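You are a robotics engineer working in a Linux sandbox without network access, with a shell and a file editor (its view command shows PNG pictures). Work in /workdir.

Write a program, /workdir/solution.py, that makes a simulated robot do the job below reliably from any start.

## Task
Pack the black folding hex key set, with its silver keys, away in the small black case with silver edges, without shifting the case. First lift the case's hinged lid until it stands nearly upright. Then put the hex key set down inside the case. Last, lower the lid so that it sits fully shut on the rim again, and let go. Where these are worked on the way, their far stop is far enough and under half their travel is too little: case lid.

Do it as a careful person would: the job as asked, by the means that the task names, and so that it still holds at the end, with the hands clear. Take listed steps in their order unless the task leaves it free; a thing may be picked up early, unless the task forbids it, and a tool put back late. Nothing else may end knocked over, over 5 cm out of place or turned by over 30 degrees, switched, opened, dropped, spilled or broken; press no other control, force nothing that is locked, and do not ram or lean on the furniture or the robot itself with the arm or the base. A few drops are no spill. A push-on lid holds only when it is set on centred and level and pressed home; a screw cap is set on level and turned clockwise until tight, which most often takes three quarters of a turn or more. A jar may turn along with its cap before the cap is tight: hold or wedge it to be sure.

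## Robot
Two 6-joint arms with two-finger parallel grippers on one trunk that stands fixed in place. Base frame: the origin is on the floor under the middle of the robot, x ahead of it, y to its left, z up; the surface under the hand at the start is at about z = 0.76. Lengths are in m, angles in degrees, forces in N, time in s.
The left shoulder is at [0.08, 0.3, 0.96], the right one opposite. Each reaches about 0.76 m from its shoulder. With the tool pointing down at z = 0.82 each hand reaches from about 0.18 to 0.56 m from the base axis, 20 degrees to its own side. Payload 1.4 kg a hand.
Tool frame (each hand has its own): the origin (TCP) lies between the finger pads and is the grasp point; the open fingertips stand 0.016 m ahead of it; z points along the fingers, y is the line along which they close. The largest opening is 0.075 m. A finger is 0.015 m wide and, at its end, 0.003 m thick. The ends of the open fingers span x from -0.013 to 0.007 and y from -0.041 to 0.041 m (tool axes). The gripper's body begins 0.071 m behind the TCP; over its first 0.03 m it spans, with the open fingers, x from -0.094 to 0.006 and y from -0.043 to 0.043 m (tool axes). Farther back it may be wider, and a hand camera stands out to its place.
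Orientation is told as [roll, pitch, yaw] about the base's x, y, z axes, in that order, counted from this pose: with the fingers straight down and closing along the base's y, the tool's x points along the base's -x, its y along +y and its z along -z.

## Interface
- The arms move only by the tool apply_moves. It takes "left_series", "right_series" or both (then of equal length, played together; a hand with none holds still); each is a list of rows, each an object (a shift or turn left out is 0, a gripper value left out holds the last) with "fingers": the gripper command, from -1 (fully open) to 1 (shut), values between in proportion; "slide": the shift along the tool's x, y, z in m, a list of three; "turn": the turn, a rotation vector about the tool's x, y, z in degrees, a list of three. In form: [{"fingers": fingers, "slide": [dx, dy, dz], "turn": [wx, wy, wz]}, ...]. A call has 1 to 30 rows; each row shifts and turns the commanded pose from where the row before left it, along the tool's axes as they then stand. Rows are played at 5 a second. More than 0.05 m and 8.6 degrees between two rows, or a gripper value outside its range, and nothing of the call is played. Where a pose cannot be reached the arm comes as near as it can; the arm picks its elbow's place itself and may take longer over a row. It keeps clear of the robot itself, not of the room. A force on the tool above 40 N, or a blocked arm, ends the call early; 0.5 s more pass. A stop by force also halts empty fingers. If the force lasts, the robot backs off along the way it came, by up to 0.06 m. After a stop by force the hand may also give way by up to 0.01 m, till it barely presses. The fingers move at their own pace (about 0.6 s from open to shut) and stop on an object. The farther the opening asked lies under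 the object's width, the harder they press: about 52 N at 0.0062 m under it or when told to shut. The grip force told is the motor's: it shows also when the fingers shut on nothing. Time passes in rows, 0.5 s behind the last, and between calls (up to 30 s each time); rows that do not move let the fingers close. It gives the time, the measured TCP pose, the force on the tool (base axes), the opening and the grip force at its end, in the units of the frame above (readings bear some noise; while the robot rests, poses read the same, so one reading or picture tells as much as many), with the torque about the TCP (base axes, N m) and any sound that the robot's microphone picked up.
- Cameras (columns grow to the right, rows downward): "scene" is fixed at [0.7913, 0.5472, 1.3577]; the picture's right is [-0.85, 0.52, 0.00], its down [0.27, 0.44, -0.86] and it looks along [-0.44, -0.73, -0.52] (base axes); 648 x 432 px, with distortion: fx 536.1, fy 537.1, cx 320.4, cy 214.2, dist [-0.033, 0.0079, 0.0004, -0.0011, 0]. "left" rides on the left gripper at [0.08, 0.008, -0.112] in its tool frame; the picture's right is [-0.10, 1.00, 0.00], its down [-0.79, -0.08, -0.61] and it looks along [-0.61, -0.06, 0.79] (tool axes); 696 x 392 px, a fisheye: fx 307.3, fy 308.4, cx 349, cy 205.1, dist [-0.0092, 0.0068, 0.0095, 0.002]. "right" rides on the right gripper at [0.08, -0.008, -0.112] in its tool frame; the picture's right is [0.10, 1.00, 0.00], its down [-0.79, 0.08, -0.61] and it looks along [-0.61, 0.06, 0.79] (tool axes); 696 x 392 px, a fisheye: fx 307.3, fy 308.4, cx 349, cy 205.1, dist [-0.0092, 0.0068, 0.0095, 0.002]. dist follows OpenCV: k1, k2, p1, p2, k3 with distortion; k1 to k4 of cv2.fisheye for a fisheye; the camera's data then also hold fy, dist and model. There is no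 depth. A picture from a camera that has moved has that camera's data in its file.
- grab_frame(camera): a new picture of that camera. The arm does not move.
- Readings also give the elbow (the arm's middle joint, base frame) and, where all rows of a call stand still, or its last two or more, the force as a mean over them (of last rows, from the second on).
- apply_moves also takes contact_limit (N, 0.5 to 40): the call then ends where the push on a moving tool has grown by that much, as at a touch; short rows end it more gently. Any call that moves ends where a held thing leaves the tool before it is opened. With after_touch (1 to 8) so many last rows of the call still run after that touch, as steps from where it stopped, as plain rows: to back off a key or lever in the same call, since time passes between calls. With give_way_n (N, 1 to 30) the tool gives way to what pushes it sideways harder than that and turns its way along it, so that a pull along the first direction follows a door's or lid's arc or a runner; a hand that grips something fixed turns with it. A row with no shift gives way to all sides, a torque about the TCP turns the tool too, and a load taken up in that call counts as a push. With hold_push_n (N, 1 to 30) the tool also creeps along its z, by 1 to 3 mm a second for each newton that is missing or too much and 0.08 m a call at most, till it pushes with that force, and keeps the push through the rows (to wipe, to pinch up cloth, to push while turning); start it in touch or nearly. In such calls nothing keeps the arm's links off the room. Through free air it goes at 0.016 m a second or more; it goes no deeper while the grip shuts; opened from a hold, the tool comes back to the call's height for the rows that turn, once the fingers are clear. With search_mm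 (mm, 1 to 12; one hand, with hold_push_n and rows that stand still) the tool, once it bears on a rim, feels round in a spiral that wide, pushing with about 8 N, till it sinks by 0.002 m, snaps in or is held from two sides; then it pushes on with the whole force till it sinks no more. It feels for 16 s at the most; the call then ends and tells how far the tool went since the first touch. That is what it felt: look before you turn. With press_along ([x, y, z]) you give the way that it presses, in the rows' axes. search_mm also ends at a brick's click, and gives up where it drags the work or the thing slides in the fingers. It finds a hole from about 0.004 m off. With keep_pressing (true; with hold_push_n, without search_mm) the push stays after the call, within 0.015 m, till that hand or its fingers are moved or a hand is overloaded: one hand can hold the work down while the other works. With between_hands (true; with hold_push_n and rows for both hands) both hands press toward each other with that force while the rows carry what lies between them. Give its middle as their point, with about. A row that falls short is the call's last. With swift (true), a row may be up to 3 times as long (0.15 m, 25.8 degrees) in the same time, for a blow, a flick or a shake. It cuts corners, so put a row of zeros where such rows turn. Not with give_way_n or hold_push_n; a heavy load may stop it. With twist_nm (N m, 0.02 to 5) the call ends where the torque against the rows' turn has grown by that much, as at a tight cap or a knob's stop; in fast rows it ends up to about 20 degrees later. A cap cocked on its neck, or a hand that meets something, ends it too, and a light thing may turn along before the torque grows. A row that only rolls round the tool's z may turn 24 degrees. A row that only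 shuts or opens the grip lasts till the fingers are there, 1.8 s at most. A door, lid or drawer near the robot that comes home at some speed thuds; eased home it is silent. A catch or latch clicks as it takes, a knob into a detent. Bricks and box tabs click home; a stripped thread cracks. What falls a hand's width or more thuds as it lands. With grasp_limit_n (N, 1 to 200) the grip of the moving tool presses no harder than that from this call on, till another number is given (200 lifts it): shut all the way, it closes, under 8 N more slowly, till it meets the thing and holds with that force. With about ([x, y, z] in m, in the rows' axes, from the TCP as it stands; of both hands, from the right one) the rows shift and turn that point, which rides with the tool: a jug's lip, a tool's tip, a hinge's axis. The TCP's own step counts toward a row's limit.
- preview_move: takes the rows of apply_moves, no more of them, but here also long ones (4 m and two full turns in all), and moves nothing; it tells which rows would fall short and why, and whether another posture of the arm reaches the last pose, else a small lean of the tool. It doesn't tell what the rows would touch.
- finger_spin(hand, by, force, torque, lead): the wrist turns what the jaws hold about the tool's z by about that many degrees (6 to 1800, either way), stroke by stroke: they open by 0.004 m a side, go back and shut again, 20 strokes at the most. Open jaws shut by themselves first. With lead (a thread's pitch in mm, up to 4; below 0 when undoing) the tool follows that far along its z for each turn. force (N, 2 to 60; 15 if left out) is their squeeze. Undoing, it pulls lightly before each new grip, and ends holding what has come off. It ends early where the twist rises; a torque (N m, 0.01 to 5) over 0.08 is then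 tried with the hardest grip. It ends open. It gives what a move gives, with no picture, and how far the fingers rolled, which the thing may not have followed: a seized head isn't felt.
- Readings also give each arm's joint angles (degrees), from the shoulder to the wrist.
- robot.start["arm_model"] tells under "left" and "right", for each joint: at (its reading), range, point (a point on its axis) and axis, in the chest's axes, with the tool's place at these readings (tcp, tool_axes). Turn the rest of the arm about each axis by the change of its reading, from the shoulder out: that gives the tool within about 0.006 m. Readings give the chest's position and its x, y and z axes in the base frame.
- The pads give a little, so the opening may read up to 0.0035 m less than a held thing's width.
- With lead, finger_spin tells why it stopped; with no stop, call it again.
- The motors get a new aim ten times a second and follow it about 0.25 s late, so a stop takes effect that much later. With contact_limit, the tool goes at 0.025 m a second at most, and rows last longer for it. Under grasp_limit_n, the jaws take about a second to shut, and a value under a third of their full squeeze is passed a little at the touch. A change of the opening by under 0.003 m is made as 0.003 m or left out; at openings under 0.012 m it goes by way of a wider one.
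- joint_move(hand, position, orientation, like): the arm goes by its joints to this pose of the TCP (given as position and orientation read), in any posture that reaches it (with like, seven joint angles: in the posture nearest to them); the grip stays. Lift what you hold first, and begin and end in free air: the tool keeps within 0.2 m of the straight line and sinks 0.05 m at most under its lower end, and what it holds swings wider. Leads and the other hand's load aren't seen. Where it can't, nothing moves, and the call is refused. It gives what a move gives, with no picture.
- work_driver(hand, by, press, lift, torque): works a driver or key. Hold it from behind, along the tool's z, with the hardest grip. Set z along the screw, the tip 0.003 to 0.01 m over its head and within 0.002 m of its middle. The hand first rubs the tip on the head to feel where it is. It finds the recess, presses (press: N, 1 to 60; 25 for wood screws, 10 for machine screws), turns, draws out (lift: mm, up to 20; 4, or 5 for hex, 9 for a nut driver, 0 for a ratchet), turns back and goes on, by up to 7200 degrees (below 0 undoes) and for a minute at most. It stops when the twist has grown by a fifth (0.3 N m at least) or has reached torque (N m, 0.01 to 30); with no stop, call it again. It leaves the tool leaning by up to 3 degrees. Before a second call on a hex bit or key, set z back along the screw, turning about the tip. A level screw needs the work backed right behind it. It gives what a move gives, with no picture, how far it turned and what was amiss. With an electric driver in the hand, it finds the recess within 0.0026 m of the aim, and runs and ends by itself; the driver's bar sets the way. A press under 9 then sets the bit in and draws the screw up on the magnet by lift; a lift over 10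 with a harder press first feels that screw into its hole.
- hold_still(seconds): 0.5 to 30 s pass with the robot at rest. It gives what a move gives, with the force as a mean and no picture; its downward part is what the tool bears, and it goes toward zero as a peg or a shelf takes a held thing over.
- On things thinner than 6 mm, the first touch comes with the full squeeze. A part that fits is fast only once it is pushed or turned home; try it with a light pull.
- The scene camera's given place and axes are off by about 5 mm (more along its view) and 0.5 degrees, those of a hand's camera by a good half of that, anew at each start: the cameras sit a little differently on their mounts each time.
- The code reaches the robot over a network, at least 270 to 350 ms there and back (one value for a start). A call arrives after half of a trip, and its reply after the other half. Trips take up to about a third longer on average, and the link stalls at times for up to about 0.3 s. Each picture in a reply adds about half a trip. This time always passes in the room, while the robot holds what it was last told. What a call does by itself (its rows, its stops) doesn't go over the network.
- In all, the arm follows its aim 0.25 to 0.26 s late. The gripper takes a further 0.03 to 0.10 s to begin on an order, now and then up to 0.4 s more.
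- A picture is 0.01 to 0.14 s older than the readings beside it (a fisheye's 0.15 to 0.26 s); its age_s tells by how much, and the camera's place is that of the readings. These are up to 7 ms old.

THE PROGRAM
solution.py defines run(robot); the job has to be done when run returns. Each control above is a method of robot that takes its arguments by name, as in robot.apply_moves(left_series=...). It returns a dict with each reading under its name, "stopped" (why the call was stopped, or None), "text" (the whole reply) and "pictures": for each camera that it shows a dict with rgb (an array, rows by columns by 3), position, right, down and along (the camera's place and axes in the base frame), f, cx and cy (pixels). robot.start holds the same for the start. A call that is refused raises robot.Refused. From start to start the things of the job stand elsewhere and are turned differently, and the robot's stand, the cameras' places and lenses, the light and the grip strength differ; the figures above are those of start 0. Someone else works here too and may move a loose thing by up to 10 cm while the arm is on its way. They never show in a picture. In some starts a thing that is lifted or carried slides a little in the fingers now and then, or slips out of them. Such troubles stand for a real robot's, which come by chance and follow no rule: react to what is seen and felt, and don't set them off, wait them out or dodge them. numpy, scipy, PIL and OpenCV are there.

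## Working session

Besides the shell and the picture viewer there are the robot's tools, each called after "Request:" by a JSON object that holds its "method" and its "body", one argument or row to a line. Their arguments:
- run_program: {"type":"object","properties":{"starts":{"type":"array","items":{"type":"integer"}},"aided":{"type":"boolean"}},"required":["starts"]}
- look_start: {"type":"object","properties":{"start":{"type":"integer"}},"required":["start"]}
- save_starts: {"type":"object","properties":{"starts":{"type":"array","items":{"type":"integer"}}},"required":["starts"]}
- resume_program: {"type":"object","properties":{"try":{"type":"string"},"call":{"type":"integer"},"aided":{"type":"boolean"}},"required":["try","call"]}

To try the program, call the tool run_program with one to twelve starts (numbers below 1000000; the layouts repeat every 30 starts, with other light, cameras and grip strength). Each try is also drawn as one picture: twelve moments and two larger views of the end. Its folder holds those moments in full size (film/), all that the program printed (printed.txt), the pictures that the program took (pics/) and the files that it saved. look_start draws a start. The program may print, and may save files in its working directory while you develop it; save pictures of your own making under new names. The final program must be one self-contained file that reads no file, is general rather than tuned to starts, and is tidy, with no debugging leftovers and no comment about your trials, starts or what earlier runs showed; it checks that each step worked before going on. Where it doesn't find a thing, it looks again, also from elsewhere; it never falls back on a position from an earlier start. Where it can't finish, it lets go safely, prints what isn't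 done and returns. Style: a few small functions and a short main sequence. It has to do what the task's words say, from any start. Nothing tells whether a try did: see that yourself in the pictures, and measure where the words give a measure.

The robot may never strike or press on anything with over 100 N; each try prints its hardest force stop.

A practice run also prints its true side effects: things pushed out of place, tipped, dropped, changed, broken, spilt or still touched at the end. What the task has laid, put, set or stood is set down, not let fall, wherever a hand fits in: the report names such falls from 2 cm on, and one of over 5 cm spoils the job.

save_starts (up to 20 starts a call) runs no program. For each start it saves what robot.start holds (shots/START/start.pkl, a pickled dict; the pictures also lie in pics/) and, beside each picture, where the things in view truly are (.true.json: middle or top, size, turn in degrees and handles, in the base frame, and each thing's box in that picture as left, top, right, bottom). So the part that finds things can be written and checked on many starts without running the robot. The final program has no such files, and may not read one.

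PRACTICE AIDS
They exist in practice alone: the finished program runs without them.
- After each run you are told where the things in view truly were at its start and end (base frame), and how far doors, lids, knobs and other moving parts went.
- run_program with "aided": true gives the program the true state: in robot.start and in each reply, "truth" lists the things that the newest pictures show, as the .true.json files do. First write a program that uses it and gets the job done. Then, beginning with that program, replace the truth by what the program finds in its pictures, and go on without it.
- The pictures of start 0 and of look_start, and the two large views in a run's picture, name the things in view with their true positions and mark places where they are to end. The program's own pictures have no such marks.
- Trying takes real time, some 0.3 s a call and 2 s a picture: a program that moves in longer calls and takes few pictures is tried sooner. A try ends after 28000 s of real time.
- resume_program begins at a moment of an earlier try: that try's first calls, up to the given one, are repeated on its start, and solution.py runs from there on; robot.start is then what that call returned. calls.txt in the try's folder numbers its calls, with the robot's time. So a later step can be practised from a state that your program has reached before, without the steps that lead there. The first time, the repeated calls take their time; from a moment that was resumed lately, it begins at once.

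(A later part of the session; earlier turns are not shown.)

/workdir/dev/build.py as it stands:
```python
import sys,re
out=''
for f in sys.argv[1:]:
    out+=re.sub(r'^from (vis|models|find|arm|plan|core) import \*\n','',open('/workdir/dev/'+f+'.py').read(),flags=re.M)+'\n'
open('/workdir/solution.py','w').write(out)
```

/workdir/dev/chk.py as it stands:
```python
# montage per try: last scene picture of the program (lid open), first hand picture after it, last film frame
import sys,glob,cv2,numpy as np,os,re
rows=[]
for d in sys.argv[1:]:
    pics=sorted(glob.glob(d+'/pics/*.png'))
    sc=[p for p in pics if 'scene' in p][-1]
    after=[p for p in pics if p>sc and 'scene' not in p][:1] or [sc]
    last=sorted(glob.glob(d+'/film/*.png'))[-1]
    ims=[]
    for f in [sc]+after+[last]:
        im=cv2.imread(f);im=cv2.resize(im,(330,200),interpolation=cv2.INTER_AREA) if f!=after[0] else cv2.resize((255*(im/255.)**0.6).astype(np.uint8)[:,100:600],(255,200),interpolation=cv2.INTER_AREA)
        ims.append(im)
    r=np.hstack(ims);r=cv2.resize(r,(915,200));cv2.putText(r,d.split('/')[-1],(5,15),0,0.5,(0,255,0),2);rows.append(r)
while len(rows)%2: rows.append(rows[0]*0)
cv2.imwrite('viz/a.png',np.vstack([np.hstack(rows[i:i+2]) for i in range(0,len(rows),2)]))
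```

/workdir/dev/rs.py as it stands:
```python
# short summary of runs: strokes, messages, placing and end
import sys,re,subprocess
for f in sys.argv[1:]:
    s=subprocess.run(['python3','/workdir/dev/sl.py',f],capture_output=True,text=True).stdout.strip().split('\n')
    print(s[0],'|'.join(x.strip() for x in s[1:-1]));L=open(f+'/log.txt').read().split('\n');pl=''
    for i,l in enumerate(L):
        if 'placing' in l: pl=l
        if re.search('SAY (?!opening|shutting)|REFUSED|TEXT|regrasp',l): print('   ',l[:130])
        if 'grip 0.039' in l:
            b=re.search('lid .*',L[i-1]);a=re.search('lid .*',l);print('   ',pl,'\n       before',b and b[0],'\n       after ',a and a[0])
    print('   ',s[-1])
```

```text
truly, parts that move: case lid turns from 0 (shut) to 88 (open) degrees: -0 at the start, -0 to 88 on the way, -0 at the end; mode switch slides from 0 (shut) to 16 (open) mm: 0 at the start, 0 to 0 on the way, 0 at the end; cycle key slides from 0 (shut) to 3 (open) mm: -0 at the start, -0 to -0 on the way, -0 at the end; driver power switch slides from 0 (shut) to 16 (open) mm: 0 at the start, 0 to 0 on the way, 0 at the end; close key slides from 0 (shut) to 3 (open) mm: -0 at the start, -0 to -0 on the way, -0 at the end; open key slides from 0 (shut) to 3 (open) mm: -0 at the start, -0 to -0 on the way, -0 at the end; thickest hex key turns from 0 (shut) to 180 (open) degrees: 3.8 at the start, 0.3 to 3.8 on the way, 0.3 at the end; thick hex key turns from 0 (shut) to 180 (open) degrees: 9 at the start, 7.5 to 9 on the way, 7.5 at the end

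start 315: the program ran to its end; ended at 345 s after 183 calls; force stops 0; side effects: none; picture: runs/039_start315/film.png
truly, at the start (base frame, m): case lid middle [0.678, 0.178, 0.861], turned to -0.0 degrees (shut 0.0, open 88.0); folding hex key set middle [0.559, 0.034, 0.77], turned 23.0 degrees; instrument case middle [0.678, 0.177, 0.805], turned 177.0 degrees; mode switch middle [0.455, -0.351, 0.823], slid to 0.0 (shut 0.0, open 0.016); cycle key middle [0.482, -0.321, 0.82], slid to -0.0 (shut 0.0, open 0.003); close key middle [0.506, -0.298, 0.82], slid to -0.0 (shut 0.0, open 0.003); driver power switch middle [0.485, -0.38, 0.823], slid to 0.0 (shut 0.0, open 0.016); claw driver middle [0.502, -0.332, 0.788], turned -135.0 degrees; open key middle [0.529, -0.274, 0.82], slid to -0.0 (shut 0.0, open 0.003); printed wedge middle [0.312, -0.169, 0.764], turned -135.0 degrees; steel base plate middle [0.354, -0.456, 0.766], turned -135.0 degrees; wooden test cylinder middle [0.654, -0.378, 0.815], turned -135.0 degrees; thinnest hex key middle [0.569, 0.048, 0.782], turned to 17.0 degrees (shut 0.0, open 180.0); thin hex key middle [0.567, 0.042, 0.782], turned to 13.0 degrees (shut 0.0, open 180.0); thick hex key middle [0.566, 0.036, 0.781], turned to 9.0 degrees (shut 0.0, open 180.0); flat mailer middle [0.439, -0.612, 0.781], turned -107.0 degrees
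truly, at the end (base frame, m): case lid middle [0.678, 0.178, 0.861], turned to -0.0 degrees (shut 0.0, open 88.0); instrument case middle [0.678, 0.178, 0.805], turned 176.0 degrees; mode switch middle [0.455, -0.351, 0.823], slid to 0.0 (shut 0.0, open 0.016); cycle key middle [0.482, -0.321, 0.82], slid to -0.0 (shut 0.0, open 0.003); driver power switch middle [0.485, -0.38, 0.823], slid to 0.0 (shut 0.0, open 0.016); close key middle [0.506, -0.298, 0.82], slid to -0.0 (shut 0.0, open 0.003); printed wedge middle [0.312, -0.169, 0.764], turned -135.0 degrees; open key middle [0.529, -0.274, 0.82], slid to -0.0 (shut 0.0, open 0.003); steel base plate middle [0.354, -0.456, 0.766], turned -135.0 degrees; claw driver middle [0.502, -0.332, 0.788], turned -135.0 degrees; plain carton middle [0.413, -0.694, 1.02], turned -107.0 degrees
truly, parts that move: case lid turns from 0 (shut) to 88 (open) degrees: -0 at the start, -0 to 88 on the way, -0 at the end; mode switch slides from 0 (shut) to 16 (open) mm: 0 at the start, 0 to 0 on the way, 0 at the end; cycle key slides from 0 (shut) to 3 (open) mm: -0 at the start, -0 to -0 on the way, -0 at the end; close key slides from 0 (shut) to 3 (open) mm: -0 at the start, -0 to -0 on the way, -0 at the end; driver power switch slides from 0 (shut) to 16 (open) mm: 0 at the start, 0 to 0 on the way, 0 at the end; open key slides from 0 (shut) to 3 (open) mm: -0 at the start, -0 to -0 on the way, -0 at the end; thinnest hex key turns from 0 (shut) to 180 (open) degrees: 17 at the start, 16.6 to 17 on the way, 16.6 at the end; thin hex key turns from 0 (shut) to 180 (open) degrees: 13 at the start, 12.2 to 13 on the way, 12.2 at the end

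start 316: the program ran to its end; ended at 474 s after 233 calls; force stops 0; side effects: none; picture: runs/039_start316/film.png
truly, at the start (base frame, m): case lid middle [0.442, -0.029, 0.861], turned to -0.0 degrees (shut 0.0, open 88.0); folding hex key set middle [0.308, -0.088, 0.77], turned -167.0 degrees; instrument case middle [0.442, -0.029, 0.805], turned -71.0 degrees; cycle key middle [0.412, -0.321, 0.82], slid to -0.0 (shut 0.0, open 0.003); close key middle [0.435, -0.298, 0.82], slid to -0.0 (shut 0.0, open 0.003); mode switch middle [0.385, -0.351, 0.823], slid to 0.0 (shut 0.0, open 0.016); open key middle [0.458, -0.274, 0.82], slid to -0.0 (shut 0.0, open 0.003); driver power switch middle [0.414, -0.38, 0.823], slid to 0.0 (shut 0.0, open 0.016); claw driver middle [0.431, -0.332, 0.788], turned -135.0 degrees; wooden test cylinder middle [0.583, -0.378, 0.815], turned -135.0 degrees; steel base plate middle [0.284, -0.456, 0.766], turned -135.0 degrees; printed wedge middle [0.241, -0.169, 0.764], turned -135.0 degrees; thinnest hex key middle [0.295, -0.1, 0.782], turned to 17.0 degrees (shut 0.0, open 180.0); thin hex key middle [0.298, -0.095, 0.782], turned to 13.0 degrees (shut 0.0, open 180.0); thick hex key middle [0.3, -0.089, 0.781], turned to 9.0 degrees (shut 0.0, open 180.0); thickest hex key middle [0.302, -0.082, 0.779], turned to 3.8 degrees (shut 0.0, open 180.0)
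truly, at the end (base frame, m): case lid middle [0.455, -0.098, 0.861], turned to -0.0 degrees (shut 0.0, open 88.0); instrument case middle [0.456, -0.098, 0.805], turned -61.0 degrees; mode switch middle [0.385, -0.351, 0.823], slid to 0.0 (shut 0.0, open 0.016); cycle key middle [0.412, -0.321, 0.82], slid to -0.0 (shut 0.0, open 0.003); driver power switch middle [0.414, -0.38, 0.823], slid to 0.0 (shut 0.0, open 0.016); close key middle [0.435, -0.298, 0.82], slid to -0.0 (shut 0.0, open 0.003); open key middle [0.458, -0.274, 0.82], slid to -0.0 (shut 0.0, open 0.003); claw driver middle [0.431, -0.332, 0.788], turned -135.0 degrees; printed wedge middle [0.241, -0.169, 0.764], turned -135.0 degrees; steel base plate middle [0.284, -0.456, 0.766], turned -135.0 degrees; plain carton middle [0.342, -0.694, 1.02], turned -107.0 degrees; wooden test cylinder middle [0.583, -0.378, 0.815], turned -135.0 degrees; driver mains cord middle [0.631, -0.451, 0.917]; supply carton middle [0.352, -0.689, 0.894], turned -107.0 degrees; flat mailer middle [0.368, -0.612, 0.781], turned -107.0 degrees
truly, parts that move: case lid turns from 0 (shut) to 88 (open) degrees: -0 at the start, -0 to 88 on the way, -0 at the end; cycle key slides from 0 (shut) to 3 (open) mm: -0 at the start, -0 to -0 on the way, -0 at the end; close key slides from 0 (shut) to 3 (open) mm: -0 at the start, -0 to -0 on the way, -0 at the end; mode switch slides from 0 (shut) to 16 (open) mm: 0 at the start, 0 to 0 on the way, 0 at the end; open key slides from 0 (shut) to 3 (open) mm: -0 at the start, -0 to -0 on the way, -0 at the end; driver power switch slides from 0 (shut) to 16 (open) mm: 0 at the start, 0 to 0 on the way, 0 at the end; thinnest hex key turns from 0 (shut) to 180 (open) degrees: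 17 at the start, 16.6 to 17 on the way, 16.6 at the end; thin hex key turns from 0 (shut) to 180 (open) degrees: 13 at the start, 12.3 to 13 on the way, 12.3 at the end
putting the hex key set in: the arm fell short
putting the hex key set in: the hex key set was not clearly seen from close by
putting the hex key set in: the arm fell short
putting the hex key set in: the arm fell short
putting the hex key set in: the arm fell short
putting the hex key set in: the arm fell short
putting the hex key set in: the arm fell short
putting the hex key set in: the arm fell short

start 317: the program ran to its end; ended at 351 s after 187 calls; force stops 0; side effects: none; picture: runs/039_start317/film.png
truly, at the start (base frame, m): case lid middle [0.706, 0.033, 0.861], turned to -0.0 degrees (shut 0.0, open 88.0); folding hex key set middle [0.602, 0.121, 0.77], turned -87.0 degrees; instrument case middle [0.706, 0.033, 0.805], turned -102.0 degrees; mode switch middle [0.491, -0.386, 0.823], slid to 0.0 (shut 0.0, open 0.016); cycle key middle [0.518, -0.356, 0.82], slid to -0.0 (shut 0.0, open 0.003); close key middle [0.541, -0.333, 0.82], slid to -0.0 (shut 0.0, open 0.003); printed wedge middle [0.347, -0.204, 0.764], turned -135.0 degrees; open key middle [0.564, -0.31, 0.82], slid to -0.0 (shut 0.0, open 0.003); driver power switch middle [0.52, -0.416, 0.823], slid to 0.0 (shut 0.0, open 0.016); claw driver middle [0.537, -0.368, 0.788], turned -135.0 degrees; steel base plate middle [0.39, -0.491, 0.766], turned -135.0 degrees; thickest hex key middle [0.595, 0.117, 0.779], turned to 3.8 degrees (shut 0.0, open 180.0); thick hex key middle [0.601, 0.113, 0.781], turned to 9.0 degrees (shut 0.0, open 180.0); thin hex key middle [0.607, 0.11, 0.782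], turned to 13.0 degrees (shut 0.0, open 180.0); thinnest hex key middle [0.611, 0.107, 0.782], turned to 17.0 degrees (shut 0.0, open 180.0); wooden test cylinder middle [0.689, -0.414, 0.815], turned -135.0 degrees
truly, at the end (base frame, m): case lid middle [0.707, 0.032, 0.861], turned to -0.0 degrees (shut 0.0, open 88.0); instrument case middle [0.707, 0.032, 0.805], turned -101.0 degrees; printed wedge middle [0.347, -0.204, 0.764], turned -135.0 degrees; mode switch middle [0.491, -0.386, 0.823], slid to 0.0 (shut 0.0, open 0.016); cycle key middle [0.518, -0.356, 0.82], slid to -0.0 (shut 0.0, open 0.003); close key middle [0.541, -0.333, 0.82], slid to -0.0 (shut 0.0, open 0.003); driver power switch middle [0.52, -0.416, 0.823], slid to 0.0 (shut 0.0, open 0.016); open key middle [0.564, -0.31, 0.82], slid to -0.0 (shut 0.0, open 0.003); steel base plate middle [0.39, -0.491, 0.766], turned -135.0 degrees; claw driver middle [0.537, -0.368, 0.788], turned -135.0 degrees
truly, parts that move: case lid turns from 0 (shut) to 88 (open) degrees: -0 at the start, -0 to 87.6 on the way, -0 at the end; mode switch slides from 0 (shut) to 16 (open) mm: 0 at the start, 0 to 0 on the way, 0 at the end; cycle key slides from 0 (shut) to 3 (open) mm: -0 at the start, -0 to -0 on the way, -0 at the end; close key slides from 0 (shut) to 3 (open) mm: -0 at the start, -0 to -0 on the way, -0 at the end; open key slides from 0 (shut) to 3 (open) mm: -0 at the start, -0 to -0 on the way, -0 at the end; driver power switch slides from 0 (shut) to 16 (open) mm: 0 at the start, 0 to 0 on the way, 0 at the end; thickest hex key turns from 0 (shut) to 180 (open) degrees: 3.8 at the start, -0 to 3.8 on the way, -0 at the end; thick hex key turns from 0 (shut) to 180 (open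) degrees: 9 at the start, 5.9 to 9 on the way, 5.9 at the end
opening the lid: stopped in row 3 (left hand): the held thing left the tool; the commanded pose is now the measured one

start 318: the program ran to its end; ended at 381 s after 183 calls; force stops 0; side effects: none; picture: runs/039_start318/film.png
truly, at the start (base frame, m): case lid middle [0.532, 0.017, 0.861], turned to -0.0 degrees (shut 0.0, open 88.0); folding hex key set middle [0.391, -0.057, 0.77], turned -123.0 degrees; instrument case middle [0.532, 0.017, 0.805], turned 72.0 degrees; cycle key middle [0.412, -0.321, 0.82], slid to -0.0 (shut 0.0, open 0.003); close key middle [0.435, -0.298, 0.82], slid to -0.0 (shut 0.0, open 0.003); mode switch middle [0.385, -0.351, 0.823], slid to 0.0 (shut 0.0, open 0.016); open key middle [0.458, -0.274, 0.82], slid to -0.0 (shut 0.0, open 0.003); driver power switch middle [0.414, -0.38, 0.823], slid to 0.0 (shut 0.0, open 0.016); claw driver middle [0.431, -0.332, 0.788], turned -135.0 degrees; wooden test cylinder middle [0.583, -0.378, 0.815], turned -135.0 degrees; steel base plate middle [0.284, -0.456, 0.766], turned -135.0 degrees; printed wedge middle [0.241, -0.169, 0.764], turned -135.0 degrees; thinnest hex key middle [0.39, -0.074, 0.782], turned to 17.0 degrees (shut 0.0, open 180.0); thin hex key middle [0.389, -0.069, 0.782], turned to 13.0 degrees (shut 0.0, open 180.0); thick hex key middle [0.386, -0.063, 0.781], turned to 9.0 degrees (shut 0.0, open 180.0); thickest hex key middle [0.383, -0.057, 0.779], turned to 3.8 degrees (shut 0.0, open 180.0)
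truly, at the end (base frame, m): case lid middle [0.526, 0.019, 0.861], turned to -0.0 degrees (shut 0.0, open 88.0); instrument case middle [0.526, 0.02, 0.805], turned 73.0 degrees; mode switch middle [0.385, -0.351, 0.823], slid to 0.0 (shut 0.0, open 0.016); cycle key middle [0.412, -0.321, 0.82], slid to -0.0 (shut 0.0, open 0.003); driver power switch middle [0.414, -0.38, 0.823], slid to 0.0 (shut 0.0, open 0.016); close key middle [0.435, -0.298, 0.82], slid to -0.0 (shut 0.0, open 0.003); open key middle [0.458, -0.274, 0.82], slid to -0.0 (shut 0.0, open 0.003); claw driver middle [0.431, -0.332, 0.788], turned -135.0 degrees; printed wedge middle [0.241, -0.169, 0.764], turned -135.0 degrees; steel base plate middle [0.284, -0.456, 0.766], turned -135.0 degrees; plain carton middle [0.342, -0.694, 1.02], turned -107.0 degrees; wooden test cylinder middle [0.583, -0.378, 0.815], turned -135.0 degrees; driver mains cord middle [0.631, -0.451, 0.917]; supply carton middle [0.352, -0.689, 0.894], turned -107.0 degrees; flat mailer middle [0.368, -0.612, 0.781], turned -107.0 degrees
truly, parts that move: case lid turns from 0 (shut) to 88 (open) degrees: -0 at the start, -0 to 84.6 on the way, -0 at the end; cycle key slides from 0 (shut) to 3 (open) mm: -0 at the start, -0 to -0 on the way, -0 at the end; close key slides from 0 (shut) to 3 (open) mm: -0 at the start, -0 to -0 on the way, -0 at the end; mode switch slides from 0 (shut) to 16 (open) mm: 0 at the start, 0 to 0 on the way, 0 at the end; open key slides from 0 (shut) to 3 (open) mm: -0 at the start, -0 to -0 on the way, -0 at the end; driver power switch slides from 0 (shut) to 16 (open) mm: 0 at the start, 0 to 0 on the way, 0 at the end; thinnest hex key turns from 0 (shut) to 180 (open) degrees: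 17 at the start, 16.5 to 17 on the way, 16.5 at the end; thin hex key turns from 0 (shut) to 180 (open) degrees: 13 at the start, 12 to 13 on the way, 12 at the end
opening the lid: stopped in row 3 (left hand): the held thing left the tool; the commanded pose is now the measured one
putting the hex key set in: stopped in row 8 (right hand): the held thing left the tool; the commanded pose is now the measured one

start 319: the program ran to its end; ended at 388 s after 203 calls; force stops 0; side effects: none; picture: runs/039_start319/film.png
truly, at the start (base frame, m): case lid middle [0.601, -0.072, 0.861], turned to -0.0 degrees (shut 0.0, open 88.0); folding hex key set middle [0.398, -0.009, 0.77], turned 1.0 degrees; instrument case middle [0.601, -0.072, 0.805], turned 28.0 degrees; mode switch middle [0.455, -0.351, 0.823], slid to 0.0 (shut 0.0, open 0.016); cycle key middle [0.482, -0.321, 0.82], slid to -0.0 (shut 0.0, open 0.003); close key middle [0.506, -0.298, 0.82], slid to -0.0 (shut 0.0, open 0.003); driver power switch middle [0.485, -0.38, 0.823], slid to 0.0 (shut 0.0, open 0.016); claw driver middle [0.502, -0.332, 0.788], turned -135.0 degrees; open key middle [0.529, -0.274, 0.82], slid to -0.0 (shut 0.0, open 0.003); printed wedge middle [0.312, -0.169, 0.764], turned -135.0 degrees; steel base plate middle [0.354, -0.456, 0.766], turned -135.0 degrees; wooden test cylinder middle [0.654, -0.378, 0.815], turned -135.0 degrees; thickest hex key middle [0.402, -0.016, 0.779], turned to 3.8 degrees (shut 0.0, open 180.0); thick hex key middle [0.406, -0.01, 0.781], turned to 9.0 degrees (shut 0.0, open 180.0); thin hex key middle [0.409, -0.004, 0.782], turned to 13.0 degrees (shut 0.0, open 180.0); thinnest hex key middle [0.413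, 0.0, 0.782], turned to 17.0 degrees (shut 0.0, open 180.0)
truly, at the end (base frame, m): case lid middle [0.598, -0.072, 0.861], turned to -0.0 degrees (shut 0.0, open 88.0); instrument case middle [0.598, -0.072, 0.805], turned 26.0 degrees; mode switch middle [0.455, -0.351, 0.823], slid to 0.0 (shut 0.0, open 0.016); cycle key middle [0.482, -0.321, 0.82], slid to -0.0 (shut 0.0, open 0.003); driver power switch middle [0.485, -0.38, 0.823], slid to 0.0 (shut 0.0, open 0.016); close key middle [0.506, -0.298, 0.82], slid to -0.0 (shut 0.0, open 0.003); printed wedge middle [0.312, -0.169, 0.764], turned -135.0 degrees; open key middle [0.529, -0.274, 0.82], slid to -0.0 (shut 0.0, open 0.003); steel base plate middle [0.354, -0.456, 0.766], turned -135.0 degrees; claw driver middle [0.502, -0.332, 0.788], turned -135.0 degrees; plain carton middle [0.413, -0.694, 1.02], turned -107.0 degrees
truly, parts that move: case lid turns from 0 (shut) to 88 (open) degrees: -0 at the start, -0 to 88 on the way, -0 at the end; mode switch slides from 0 (shut) to 16 (open) mm: 0 at the start, 0 to 0 on the way, 0 at the end; cycle key slides from 0 (shut) to 3 (open) mm: -0 at the start, -0 to -0 on the way, -0 at the end; close key slides from 0 (shut) to 3 (open) mm: -0 at the start, -0 to -0 on the way, -0 at the end; driver power switch slides from 0 (shut) to 16 (open) mm: 0 at the start, 0 to 0 on the way, 0 at the end; open key slides from 0 (shut) to 3 (open) mm: -0 at the start, -0 to -0 on the way, -0 at the end; thickest hex key turns from 0 (shut) to 180 (open) degrees: 3.8 at the start, 0 to 3.8 on the way, -0 at the end; thick hex key turns from 0 (shut) to 180 (open) degrees: 9 at the start, 6.3 to 9 on the way, 6.3 at the end
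opening the lid: stopped in row 12 (left hand): the arm was blocked; the commanded pose is now the measured one
putting the hex key set in: stopped in row 6 (right hand): the held thing left the tool; the commanded pose is now the measured one
```

```bash
cd /workdir && python3 dev/chk.py runs/039* && ls runs/039_start316 && head -5 runs/039_start316/calls.txt | cut -c1-400 && grep -n -i "short\|block\|stopped" runs/039_start31[269]/calls.txt | cut -c1-300
```

```text
calls.txt
film
film.png
pics
printed.txt
solution.py
1 1.8 s joint_move
2 3.7 s joint_move
3 4.0 s grab_frame
4 7.1 s grab_frame
5 8.9 s grab_frame
```

View /workdir/viz/a.png

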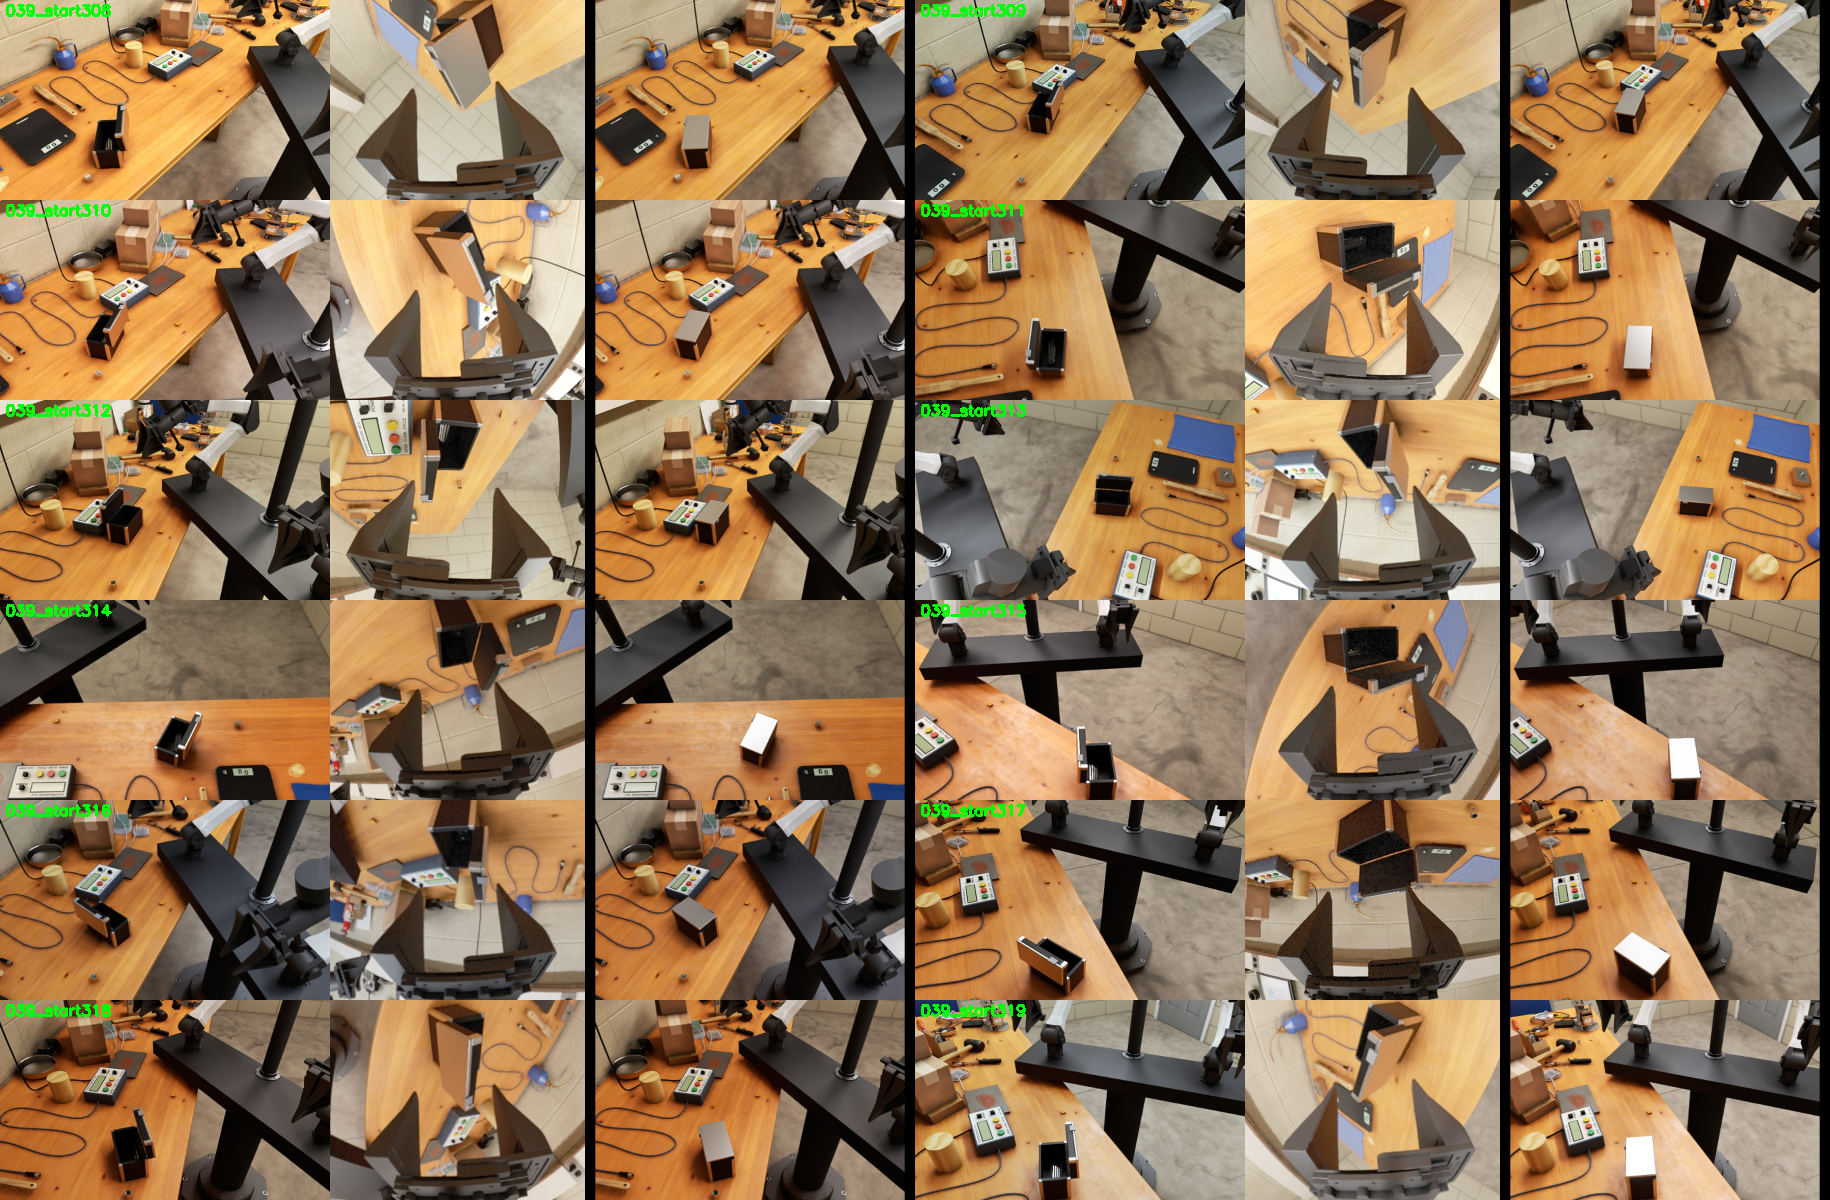

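```bash
cd /workdir && python3 dev/build.py p1 p2 p3 p4 d1
```

```text
(no output)
```

Request:
{"method": "run_program", "body": {
  "starts": [316,319,312],
  "aided": true
}}

```text
start 316: the program ran to its end; ended at 387 s after 184 calls; force stops 0; side effects: none; picture: runs/040_start316/film.png
truly, at the start (base frame, m): case lid middle [0.442, -0.029, 0.861], turned to -0.0 degrees (shut 0.0, open 88.0); folding hex key set middle [0.308, -0.088, 0.77], turned -167.0 degrees; instrument case middle [0.442, -0.029, 0.805], turned -71.0 degrees; cycle key middle [0.412, -0.321, 0.82], slid to -0.0 (shut 0.0, open 0.003); close key middle [0.435, -0.298, 0.82], slid to -0.0 (shut 0.0, open 0.003); mode switch middle [0.385, -0.351, 0.823], slid to 0.0 (shut 0.0, open 0.016); open key middle [0.458, -0.274, 0.82], slid to -0.0 (shut 0.0, open 0.003); driver power switch middle [0.414, -0.38, 0.823], slid to 0.0 (shut 0.0, open 0.016); claw driver middle [0.431, -0.332, 0.788], turned -135.0 degrees; wooden test cylinder middle [0.583, -0.378, 0.815], turned -135.0 degrees; steel base plate middle [0.284, -0.456, 0.766], turned -135.0 degrees; printed wedge middle [0.241, -0.169, 0.764], turned -135.0 degrees; thinnest hex key middle [0.295, -0.1, 0.782], turned to 17.0 degrees (shut 0.0, open 180.0); thin hex key middle [0.298, -0.095, 0.782], turned to 13.0 degrees (shut 0.0, open 180.0); thick hex key middle [0.3, -0.089, 0.781], turned to 9.0 degrees (shut 0.0, open 180.0); thickest hex key middle [0.302, -0.082, 0.779], turned to 3.8 degrees (shut 0.0, open 180.0)
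truly, at the end (base frame, m): case lid middle [0.467, -0.006, 0.861], turned to -0.0 degrees (shut 0.0, open 88.0); folding hex key set middle [0.472, -0.017, 0.775], turned -88.0 degrees; instrument case middle [0.467, -0.007, 0.805], turned -94.0 degrees; mode switch middle [0.385, -0.351, 0.823], slid to 0.0 (shut 0.0, open 0.016); cycle key middle [0.412, -0.321, 0.82], slid to -0.0 (shut 0.0, open 0.003); driver power switch middle [0.414, -0.38, 0.823], slid to 0.0 (shut 0.0, open 0.016); close key middle [0.435, -0.298, 0.82], slid to -0.0 (shut 0.0, open 0.003); open key middle [0.458, -0.274, 0.82], slid to -0.0 (shut 0.0, open 0.003); claw driver middle [0.431, -0.332, 0.788], turned -135.0 degrees; printed wedge middle [0.241, -0.169, 0.764], turned -135.0 degrees; steel base plate middle [0.284, -0.456, 0.766], turned -135.0 degrees; plain carton middle [0.342, -0.694, 1.02], turned -107.0 degrees; wooden test cylinder middle [0.583, -0.378, 0.815], turned -135.0 degrees; driver mains cord middle [0.631, -0.451, 0.917]; supply carton middle [0.352, -0.689, 0.894], turned -107.0 degrees
truly, parts that move: case lid turns from 0 (shut) to 88 (open) degrees: -0 at the start, -0 to 87.1 on the way, -0 at the end; cycle key slides from 0 (shut) to 3 (open) mm: -0 at the start, -0 to -0 on the way, -0 at the end; close key slides from 0 (shut) to 3 (open) mm: -0 at the start, -0 to -0 on the way, -0 at the end; mode switch slides from 0 (shut) to 16 (open) mm: 0 at the start, 0 to 0 on the way, 0 at the end; open key slides from 0 (shut) to 3 (open) mm: -0 at the start, -0 to -0 on the way, -0 at the end; driver power switch slides from 0 (shut) to 16 (open) mm: 0 at the start, 0 to 0 on the way, 0 at the end; thinnest hex key turns from 0 (shut) to 180 (open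) degrees: 17 at the start, 16.6 to 17 on the way, 16.6 at the end; thin hex key turns from 0 (shut) to 180 (open) degrees: 13 at the start, 12.3 to 13 on the way, 12.3 at the end

start 319: the program ran to its end; ended at 336 s after 180 calls; force stops 0; side effects: none; picture: runs/040_start319/film.png
truly, at the start (base frame, m): case lid middle [0.601, -0.072, 0.861], turned to -0.0 degrees (shut 0.0, open 88.0); folding hex key set middle [0.398, -0.009, 0.77], turned 1.0 degrees; instrument case middle [0.601, -0.072, 0.805], turned 28.0 degrees; mode switch middle [0.455, -0.351, 0.823], slid to 0.0 (shut 0.0, open 0.016); cycle key middle [0.482, -0.321, 0.82], slid to -0.0 (shut 0.0, open 0.003); close key middle [0.506, -0.298, 0.82], slid to -0.0 (shut 0.0, open 0.003); driver power switch middle [0.485, -0.38, 0.823], slid to 0.0 (shut 0.0, open 0.016); claw driver middle [0.502, -0.332, 0.788], turned -135.0 degrees; open key middle [0.529, -0.274, 0.82], slid to -0.0 (shut 0.0, open 0.003); printed wedge middle [0.312, -0.169, 0.764], turned -135.0 degrees; steel base plate middle [0.354, -0.456, 0.766], turned -135.0 degrees; wooden test cylinder middle [0.654, -0.378, 0.815], turned -135.0 degrees; thickest hex key middle [0.402, -0.016, 0.779], turned to 3.8 degrees (shut 0.0, open 180.0); thick hex key middle [0.406, -0.01, 0.781], turned to 9.0 degrees (shut 0.0, open 180.0); thin hex key middle [0.409, -0.004, 0.782], turned to 13.0 degrees (shut 0.0, open 180.0); thinnest hex key middle [0.413, 0.0, 0.782], turned to 17.0 degrees (shut 0.0, open 180.0)
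truly, at the end (base frame, m): case lid middle [0.577, -0.032, 0.888], turned to 87.4 degrees (shut 0.0, open 88.0); folding hex key set middle [0.398, -0.009, 0.77], turned 1.0 degrees; instrument case middle [0.599, -0.074, 0.805], turned 28.0 degrees; mode switch middle [0.455, -0.351, 0.823], slid to 0.0 (shut 0.0, open 0.016); cycle key middle [0.482, -0.321, 0.82], slid to -0.0 (shut 0.0, open 0.003); driver power switch middle [0.485, -0.38, 0.823], slid to 0.0 (shut 0.0, open 0.016); close key middle [0.506, -0.298, 0.82], slid to -0.0 (shut 0.0, open 0.003); printed wedge middle [0.312, -0.169, 0.764], turned -135.0 degrees; open key middle [0.529, -0.274, 0.82], slid to -0.0 (shut 0.0, open 0.003); steel base plate middle [0.354, -0.456, 0.766], turned -135.0 degrees; claw driver middle [0.502, -0.332, 0.788], turned -135.0 degrees; thinnest hex key middle [0.413, 0.0, 0.782], turned to 17.0 degrees (shut 0.0, open 180.0); thin hex key middle [0.409, -0.004, 0.782], turned to 13.0 degrees (shut 0.0, open 180.0); thick hex key middle [0.406, -0.01, 0.781], turned to 9.0 degrees (shut 0.0, open 180.0); thickest hex key middle [0.402, -0.016, 0.779], turned to 3.8 degrees (shut 0.0, open 180.0); plain carton middle [0.413, -0.703, 1.02], turned -104.0 degrees
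truly, parts that move: case lid turns from 0 (shut) to 88 (open) degrees: -0 at the start, -0 to 87.4 on the way, 87.4 at the end; mode switch slides from 0 (shut) to 16 (open) mm: 0 at the start, 0 to 0 on the way, 0 at the end; cycle key slides from 0 (shut) to 3 (open) mm: -0 at the start, -0 to -0 on the way, -0 at the end; close key slides from 0 (shut) to 3 (open) mm: -0 at the start, -0 to -0 on the way, -0 at the end; driver power switch slides from 0 (shut) to 16 (open) mm: 0 at the start, 0 to 0 on the way, 0 at the end; open key slides from 0 (shut) to 3 (open) mm: -0 at the start, -0 to -0 on the way, -0 at the end; thickest hex key turns from 0 (shut) to 180 (open) degrees: 3.8 at the start, 3.8 to 3.8 on the way, 3.8 at the end; thick hex key turns from 0 (shut) to 180 (open) degrees: 9 at the start, 9 to 9 on the way, 9 at the end
not done: putting the hex key set in, shutting the lid

start 312: the program ran to its end; ended at 319 s after 166 calls; force stops 0; side effects: none; picture: runs/040_start312/film.png
truly, at the start (base frame, m): case lid middle [0.392, -0.253, 0.861], turned to -0.0 degrees (shut 0.0, open 88.0); folding hex key set middle [0.381, -0.124, 0.77], turned -163.0 degrees; instrument case middle [0.392, -0.253, 0.805], turned -135.0 degrees; mode switch middle [0.42, -0.386, 0.823], slid to 0.0 (shut 0.0, open 0.016); printed wedge middle [0.276, -0.204, 0.764], turned -135.0 degrees; cycle key middle [0.447, -0.356, 0.82], slid to -0.0 (shut 0.0, open 0.003); close key middle [0.47, -0.333, 0.82], slid to -0.0 (shut 0.0, open 0.003); driver power switch middle [0.45, -0.416, 0.823], slid to 0.0 (shut 0.0, open 0.016); claw driver middle [0.467, -0.368, 0.788], turned -135.0 degrees; open key middle [0.494, -0.31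, 0.82], slid to -0.0 (shut 0.0, open 0.003); thinnest hex key middle [0.37, -0.137, 0.782], turned to 17.0 degrees (shut 0.0, open 180.0); thin hex key middle [0.372, -0.131, 0.782], turned to 13.0 degrees (shut 0.0, open 180.0); thick hex key middle [0.374, -0.125, 0.781], turned to 9.0 degrees (shut 0.0, open 180.0); thickest hex key middle [0.375, -0.118, 0.779], turned to 3.8 degrees (shut 0.0, open 180.0); steel base plate middle [0.319, -0.491, 0.766], turned -135.0 degrees; wooden test cylinder middle [0.619, -0.414, 0.815], turned -135.0 degrees
truly, at the end (base frame, m): case lid middle [0.392, -0.251, 0.861], turned to -0.0 degrees (shut 0.0, open 88.0); folding hex key set middle [0.407, -0.248, 0.775], turned -133.0 degrees; instrument case middle [0.392, -0.252, 0.805], turned -136.0 degrees; mode switch middle [0.42, -0.386, 0.823], slid to 0.0 (shut 0.0, open 0.016); cycle key middle [0.447, -0.356, 0.82], slid to -0.0 (shut 0.0, open 0.003); thinnest hex key middle [0.403, -0.265, 0.787], turned to 16.6 degrees (shut 0.0, open 180.0); thin hex key middle [0.402, -0.26, 0.786], turned to 12.1 degrees (shut 0.0, open 180.0); close key middle [0.47, -0.333, 0.82], slid to -0.0 (shut 0.0, open 0.003); thick hex key middle [0.401, -0.253, 0.784], turned to 5.5 degrees (shut 0.0, open 180.0); thickest hex key middle [0.399, -0.246, 0.782], turned to -0.0 degrees (shut 0.0, open 180.0); driver power switch middle [0.45, -0.416, 0.823], slid to 0.0 (shut 0.0, open 0.016); open key middle [0.494, -0.31, 0.82], slid to -0.0 (shut 0.0, open 0.003); printed wedge middle [0.276, -0.204, 0.764], turned -135.0 degrees; claw driver middle [0.467, -0.368, 0.788], turned -135.0 degrees; steel base plate middle [0.319, -0.491, 0.766], turned -135.0 degrees; wooden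 test cylinder middle [0.619, -0.414, 0.815], turned -135.0 degrees
truly, parts that move: case lid turns from 0 (shut) to 88 (open) degrees: -0 at the start, -0 to 88 on the way, -0 at the end; mode switch slides from 0 (shut) to 16 (open) mm: 0 at the start, 0 to 0 on the way, 0 at the end; cycle key slides from 0 (shut) to 3 (open) mm: -0 at the start, -0 to -0 on the way, -0 at the end; close key slides from 0 (shut) to 3 (open) mm: -0 at the start, -0 to -0 on the way, -0 at the end; driver power switch slides from 0 (shut) to 16 (open) mm: 0 at the start, 0 to 0 on the way, 0 at the end; open key slides from 0 (shut) to 3 (open) mm: -0 at the start, -0 to -0 on the way, -0 at the end; thinnest hex key turns from 0 (shut) to 180 (open) degrees: 17 at the start, 16.6 to 17 on the way, 16.6 at the end; thin hex key turns from 0 (shut) to 180 (open) degrees: 13 at the start, 12.1 to 13 on the way, 12.1 at the end
```

```bash
cd /workdir && python3 dev/rs.py runs/040_start316 runs/040_start312 | cut -c1-260; echo; grep -v "  move" runs/040_start319/log.txt | cut -c1-170 | sed -E 's/ lid [-0-9]+ case.*//' | head -90
```

```text
== runs/040_start316 5 pinch r p47 s-0.0 g47 -0->47 d[-1. -1.] y0 z0|38 lift l p11 s0.1 g86 47->87 d[0. 0.] y0 z0|144 push r p34 s-0.2 g-3 82->-0 d[ 1. -1.] y1 z0
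    [69] REFUSED joint_move it found no way there; nothing moved
    [70] TEXT ["left hand out of reach, approached as far as the arm can: row 13 (row 13: the arm would meet the robot's body; short b
    [70] SAY putting the hex key set in: the arm fell short
    [76] REFUSED joint_move it found no way there; nothing moved
    [77] TEXT ["left hand out of reach, approached as far as the arm can: row 13 (row 13: the arm would meet the robot's body; short b
    [77] SAY putting the hex key set in: the arm fell short
    [107] SAY putting the hex key set in: the case was not where it had been
    [136] placing [4.5 -49.9 12.2 -9.8 -5.1] low 18 mid [-9.8 -5.1 61.2] 
       before lid 81 case [-13.3 32.1 0.0] y-24 hex [-7.6 -4.7 59.0] y5 t52 
       after  lid 82 case [-13.3 32.1 0.0] y-24 hex [10.5 5.9 15.0] y6 t0
    [184] end lid -0 case [-12.7 30.8 0.0] y-23 hex [9.6 5.7 15.0] y6 t0
== runs/040_start312 5 pinch l p51 s0.0 g47 -0->46 d[0. 0.] y-1 z0 [the arm fell short]|35 lift l p12 s-0.1 g86 46->88 d[0. 0.] y0 z0|125 push r p43 s0.0 g-3 88->-0 d[0. 0.] y0 z0
    [34] REFUSED joint_move it found no way there; nothing moved
    [35] TEXT ['left hand out of reach, approached as far as the arm can: row 7 (row 7: the arm would meet the other arm; short by 0.0
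    [37] REFUSED joint_move it found no way there; nothing moved
    [116] placing [1.3 38.3 12.9 -1.3 4.5] low 10 mid [-1.3 4.5 48.5] 
       before lid 88 case [0.0 0.0 0.0] y-1 hex [-2.9 5.6 47.0] y3 t41 
       after  lid 88 case [-0.7 -0.7 0.0] y-1 hex [-12.2 7.6 15.0] y3 t0
    [166] end lid -0 case [-0.7 -0.7 0.0] y-1 hex [-13.6 7.5 15.0] y3 t0

[3] search case 0 q0.94 [600.0 -72.3 760.4 27.4 0.0 0.0 0.0 0.0]
[4] search hex key set 0 q0.40 [517.3 -383.8 760.0 -135.1 -0.0 -0.0 -0.0 0.0]
[5] l travel [-45  -5  95  45   0   0] [-0.3 -0.7 0.1 -1.1 0.2 -0.7] 
[7] search hex key set 0 q0.71 [603.7 -437.2 760.0 398.8 -0.2 0.3 -0.1 0.0]
[9] plan draw left 2.5 86.0 [0.8 -57.4 0.0 0.3 1.0 9.0]
[9] l grip 0.075 {} -> 0.0751
[10] l travel [-31.0 47.0 42.0 39.0 -12.0 15.0] [-0.0 -0.6 1.4 -1.4 0.4 -0.5] 
[12] l case 12 q0.92 [2.4 -5.2 -0.1 0.5 7.3 -0.1 -1.4 0.0] a0.0
[13] l grip 0.034 {} -> 0.0337
[16] l travel [-38.0 63.0 22.0 21.0 -18.0 15.0] [0.0 -1.3 1.5 -1.4 0.1 0.0] 
[19] l case 3 q0.58 [1.4 -4.3 2.5 0.2 0.4 -0.2 0.4 0.0] a0.0
[22] l case 3 q0.82 [0.5 -1.7 0.6 0.1 0.1 -0.0 0.1 0.0] a0.0
[26] l grip 0 {'force': 4.5} -> 0.0198
[39] STOP stopped in row 7 (left hand): the held thing left the tool; the commanded pose is now the measured one
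[39] SAY opening the lid: stopped in row 7 (left hand): the held thing left the tool; the commanded pose is now the measured one
[40] plan lift right 0.2 86.0 [51.8 6.8 78.8 0.2 1.0 3.6]
[40] r grip 0.075 {} -> 0.0751
[42] r travel [2.0 27.0 75.0 31.0 31.0 60.0] [-0.2 -0.6 0.4 0.3 -0.2 -0.4] 
[44] r case 12 q0.74 [-4.8 12.3 -0.7 -0.0 -2.0 0.8 2.1 -22.9] a61.1
[45] r grip 0 {} -> 0.0
[46] r travel [2.0 57.0 63.0 -23.0 68.0 55.0] [-0.2 -0.4 0.3 0.2 -0.5 -0.0] 
[49] r case 3 q0.79 [-3.1 -1.6 -0.8 0.1 -0.1 -0.2 0.3 -0.2] a61.0
[52] r case 3 q0.79 [-0.8 0.1 -0.8 -0.0 -0.1 0.0 0.1 0.2] a61.2
[62] r travel [3.0 22.0 81.0 31.0 29.0 61.0] [0.1 0.2 -0.0 -0.8 0.2 -0.1] 
[64] r case 12 q0.87 [5.2 0.3 0.9 -0.6 0.0 0.3 -0.0 3.9] a87.9
[64] pickplan right 8.9 [-23.4 -42.0 0.5 -5.8 0.0 -5.6 11.5 19.1 -0.4 3.2]
[65] r grip 0.075 {} -> 0.0751
[66] r travel [-21.0 41.0 57.0 45.0 20.0 -43.0] [0.3 -0.7 0.3 0.3 0.6 1.4] 
[68] r hex  12 q0.09 [0.5 1.3 -0.0 0.0 -0.0 -0.0 0.0 0.0] a0.0
[70] search hex key set 0 q0.29 [591.3 -209.9 760.0 115.6 -0.1 0.0 0.1 0.0]
[72] search hex key set 0 q0.13 [545.0 -431.0 760.0 337.2 0.0 -0.0 -0.0 0.0]
[73] l travel [-45  -5  95  45   0   0] [-0.3 -0.5 0.5 -1.6 0.4 -1.1] 
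[75] search hex key set 0 q0.24 [578.6 281.7 759.9 225.4 -0.5 0.7 -0.8 0.0]
[77] r travel [45 -5 95 45  0  0] [-0.1 -0.6 0.7 -0.9 0.3 -0.3] 
[79] search hex key set 0 q0.00 [404.4 16.2 760.0 380.2 -0.0 0.8 -0.2 0.0]
[81] l travel [-20  -5  95  45   0   0] [0.1 -0.5 1.7 -1.6 0.4 -0.4] 
[83] search hex key set 0 q0.36 [628.5 347.8 759.9 20.7 -0.8 0.4 0.5 0.0]
[85] r travel [20 -5 95 45  0  0] [-0.1 -0.3 0.4 -0.1 0.3 -0.1] 
[87] search hex key set 0 q0.22 [558.4 -416.3 760.0 283.2 0.3 0.2 0.6 0.0]
[89] l travel [-45  20  65  50   0   0] [0.2 -0.3 0.7 -1.4 0.3 -0.5] 
[91] search hex key set 0 q0.26 [515.5 -421.8 760.0 201.2 -0.0 -1.1 -0.3 0.0]
[93] r travel [45 20 65 50  0  0] [-0.1 -0.7 1.1 -1.0 0.3 -0.2] 
[95] search hex key set 0 q0.08 [688.4 131.7 760.0 378.3 -0.2 0.2 -0.0 0.0]
[97] l travel [-20  20  65  50   0   0] [0.1 -0.4 0.6 -1.0 0.1 -0.4] 
[99] search hex key set 0 q0.26 [501.7 -430.5 760.0 189.7 -0.7 0.2 0.2 0.0]
[101] r travel [20 20 65 50  0  0] [0.0 -0.7 1.0 -0.7 0.1 -0.1] 
[103] search hex key set 0 q0.27 [824.7 -70.1 760.0 129.4 0.2 -0.0 0.2 0.0]
[103] SAY putting the hex key set in: the hex key set was not found
[103] pickplan right 8.5 [-31.5 -37.2 0.9 -5.9 0.0 -2.0 8.3 11.7 -6.7 -0.1]
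[103] r grip 0.075 {} -> 0.0751
[104] r travel [-21.0 43.0 54.0 48.0 19.0 -43.0] [-0.0 -0.6 -0.2 0.4 -0.4 0.4] 
[106] r hex  12 q0.08 [5.2 1.0 0.1 -0.1 0.0 -0.0 -0.0 0.0] a0.0
[108] search hex key set 0 q0.24 [565.2 -180.3 759.9 64.0 -0.6 0.4 -0.0 0.0]
[110] search hex key set 0 q0.13 [544.9 -431.0 760.0 337.1 0.0 -0.0 -0.0 0.0]
[111] l travel [-45  -5  95  45   0   0] [-0.4 -0.5 0.3 -1.3 0.6 -1.2] 
[113] search hex key set 0 q0.25 [608.3 305.6 760.0 223.1 -0.2 0.2 0.1 0.0]
[115] r travel [45 -5 95 45  0  0] [0.1 -0.5 0.7 -0.7 0.1 -0.1] 
[117] search hex key set 0 q0.24 [443.0 1.2 760.0 539.9 -0.2 0.0 0.2 0.0]
[119] l travel [-20  -5  95  45   0   0] [0.1 -0.3 0.9 -1.1 0.4 -0.6] 
[121] search hex key set 0 q0.37 [627.8 347.1 759.9 20.3 -0.6 0.4 0.4 0.0]
[123] r travel [20 -5 95 45  0  0] [-0.3 -0.5 0.4 0.0 0.4 -0.1] 
[125] search hex key set 0 q0.39 [565.3 -384.6 760.0 409.8 0.9 -0.7 -0.5 0.0]
[127] l travel [-45  20  65  50   0   0] [0.1 -0.7 1.4 -2.1 0.3 -0.5] 
[129] search hex key set 0 q0.23 [518.7 -424.9 760.0 379.1 -0.2 0.1 0.2 0.0]
[131] r travel [45 20 65 50  0  0] [-0.2 -0.6 0.9 -0.6 0.3 -0.2] 
[133] search hex key set 0 q0.09 [692.2 132.4 760.0 376.4 -0.1 0.3 0.0 0.0]
[135] l travel [-20  20  65  50   0   0] [0.0 -0.3 0.6 -1.0 0.3 -0.5] 
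[137] search hex key set 0 q0.25 [501.8 -434.7 760.0 187.7 -0.6 0.1 0.2 0.0]
[139] r travel [20 20 65 50  0  0] [-0.1 -0.6 0.4 -0.3 0.3 -0.3] 
[141] search hex key set 0 q0.12 [589.9 -261.3 760.0 500.0 -0.2 0.1 -0.1 0.0]
[141] SAY putting the hex key set in: the hex key set was not found
[141] pickplan right 9.1 [-24.2 -39.3 1.0 -8.2 0.0 -1.1 8.7 17.4 -2.2 6.9]
[141] r grip 0.075 {} -> 0.0751
[142] r travel [-21.0 41.0 57.0 45.0 20.0 -42.0] [-0.0 -0.6 0.2 -0.2 -0.3 0.5] 
[144] r hex  12 q0.09 [2.3 3.9 -0.0 -0.1 -0.0 -0.0 -0.0 0.0] a0.0
[146] search hex key set 0 q0.21 [596.2 -148.4 760.0 214.1 -0.2 0.1 -0.1 0.0]
[148] search hex key set 0 q0.13 [545.0 -430.9 760.0 337.2 0.0 -0.0 -0.0 0.0]
[149] l travel [-45  -5  95  45   0   0] [-0.2 -0.5 0.4 -1.9 0.2 -0.9] 
[151] search hex key set 0 q0.24 [582.9 281.6 759.9 225.0 -0.6 0.9 -0.5 0.0]
[153] r travel [45 -5 95 45  0  0] [-0.1 -0.4 0.5 -0.3 0.2 -0.1] 
[155] search hex key set 0 q0.18 [439.8 1.1 760.0 540.7 -0.2 0.4 0.4 0.0]
[157] l travel [-20  -5  95  45   0   0] [0.2 -0.4 0.8 -1.1 0.1 -0.6] 
[159] search hex key set 0 q0.37 [624.1 350.2 760.0 21.4 -0.5 0.2 -0.1 0.0]
[161] r travel [20 -5 95 45  0  0] [-0.1 -0.6 0.7 -0.3 0.2 -0.1] 
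[163] search hex key set 0 q0.21 [562.1 -419.9 760.0 283.2 0.4 0.4 0.6 0.0]
[165] l travel [-45  20  65  50   0   0] [0.1 -0.5 1.2 -2.0 0.2 -0.5] 
[167] search hex key set 0 q0.27 [519.6 -425.5 760.0 201.8 0.1 -0.9 -0.3 0.0]
[169] r travel [45 20 65 50  0  0] [-0.1 -0.7 0.9 -0.7 0.2 -0.1] 
[171] search hex key set 0 q0.10 [685.5 123.2 760.0 348.6 -0.0 -0.2 -0.2 0.0]
[173] l travel [-20  20  65  50   0   0] [0.1 -0.4 1.1 -1.1 0.1 -0.6] 
```

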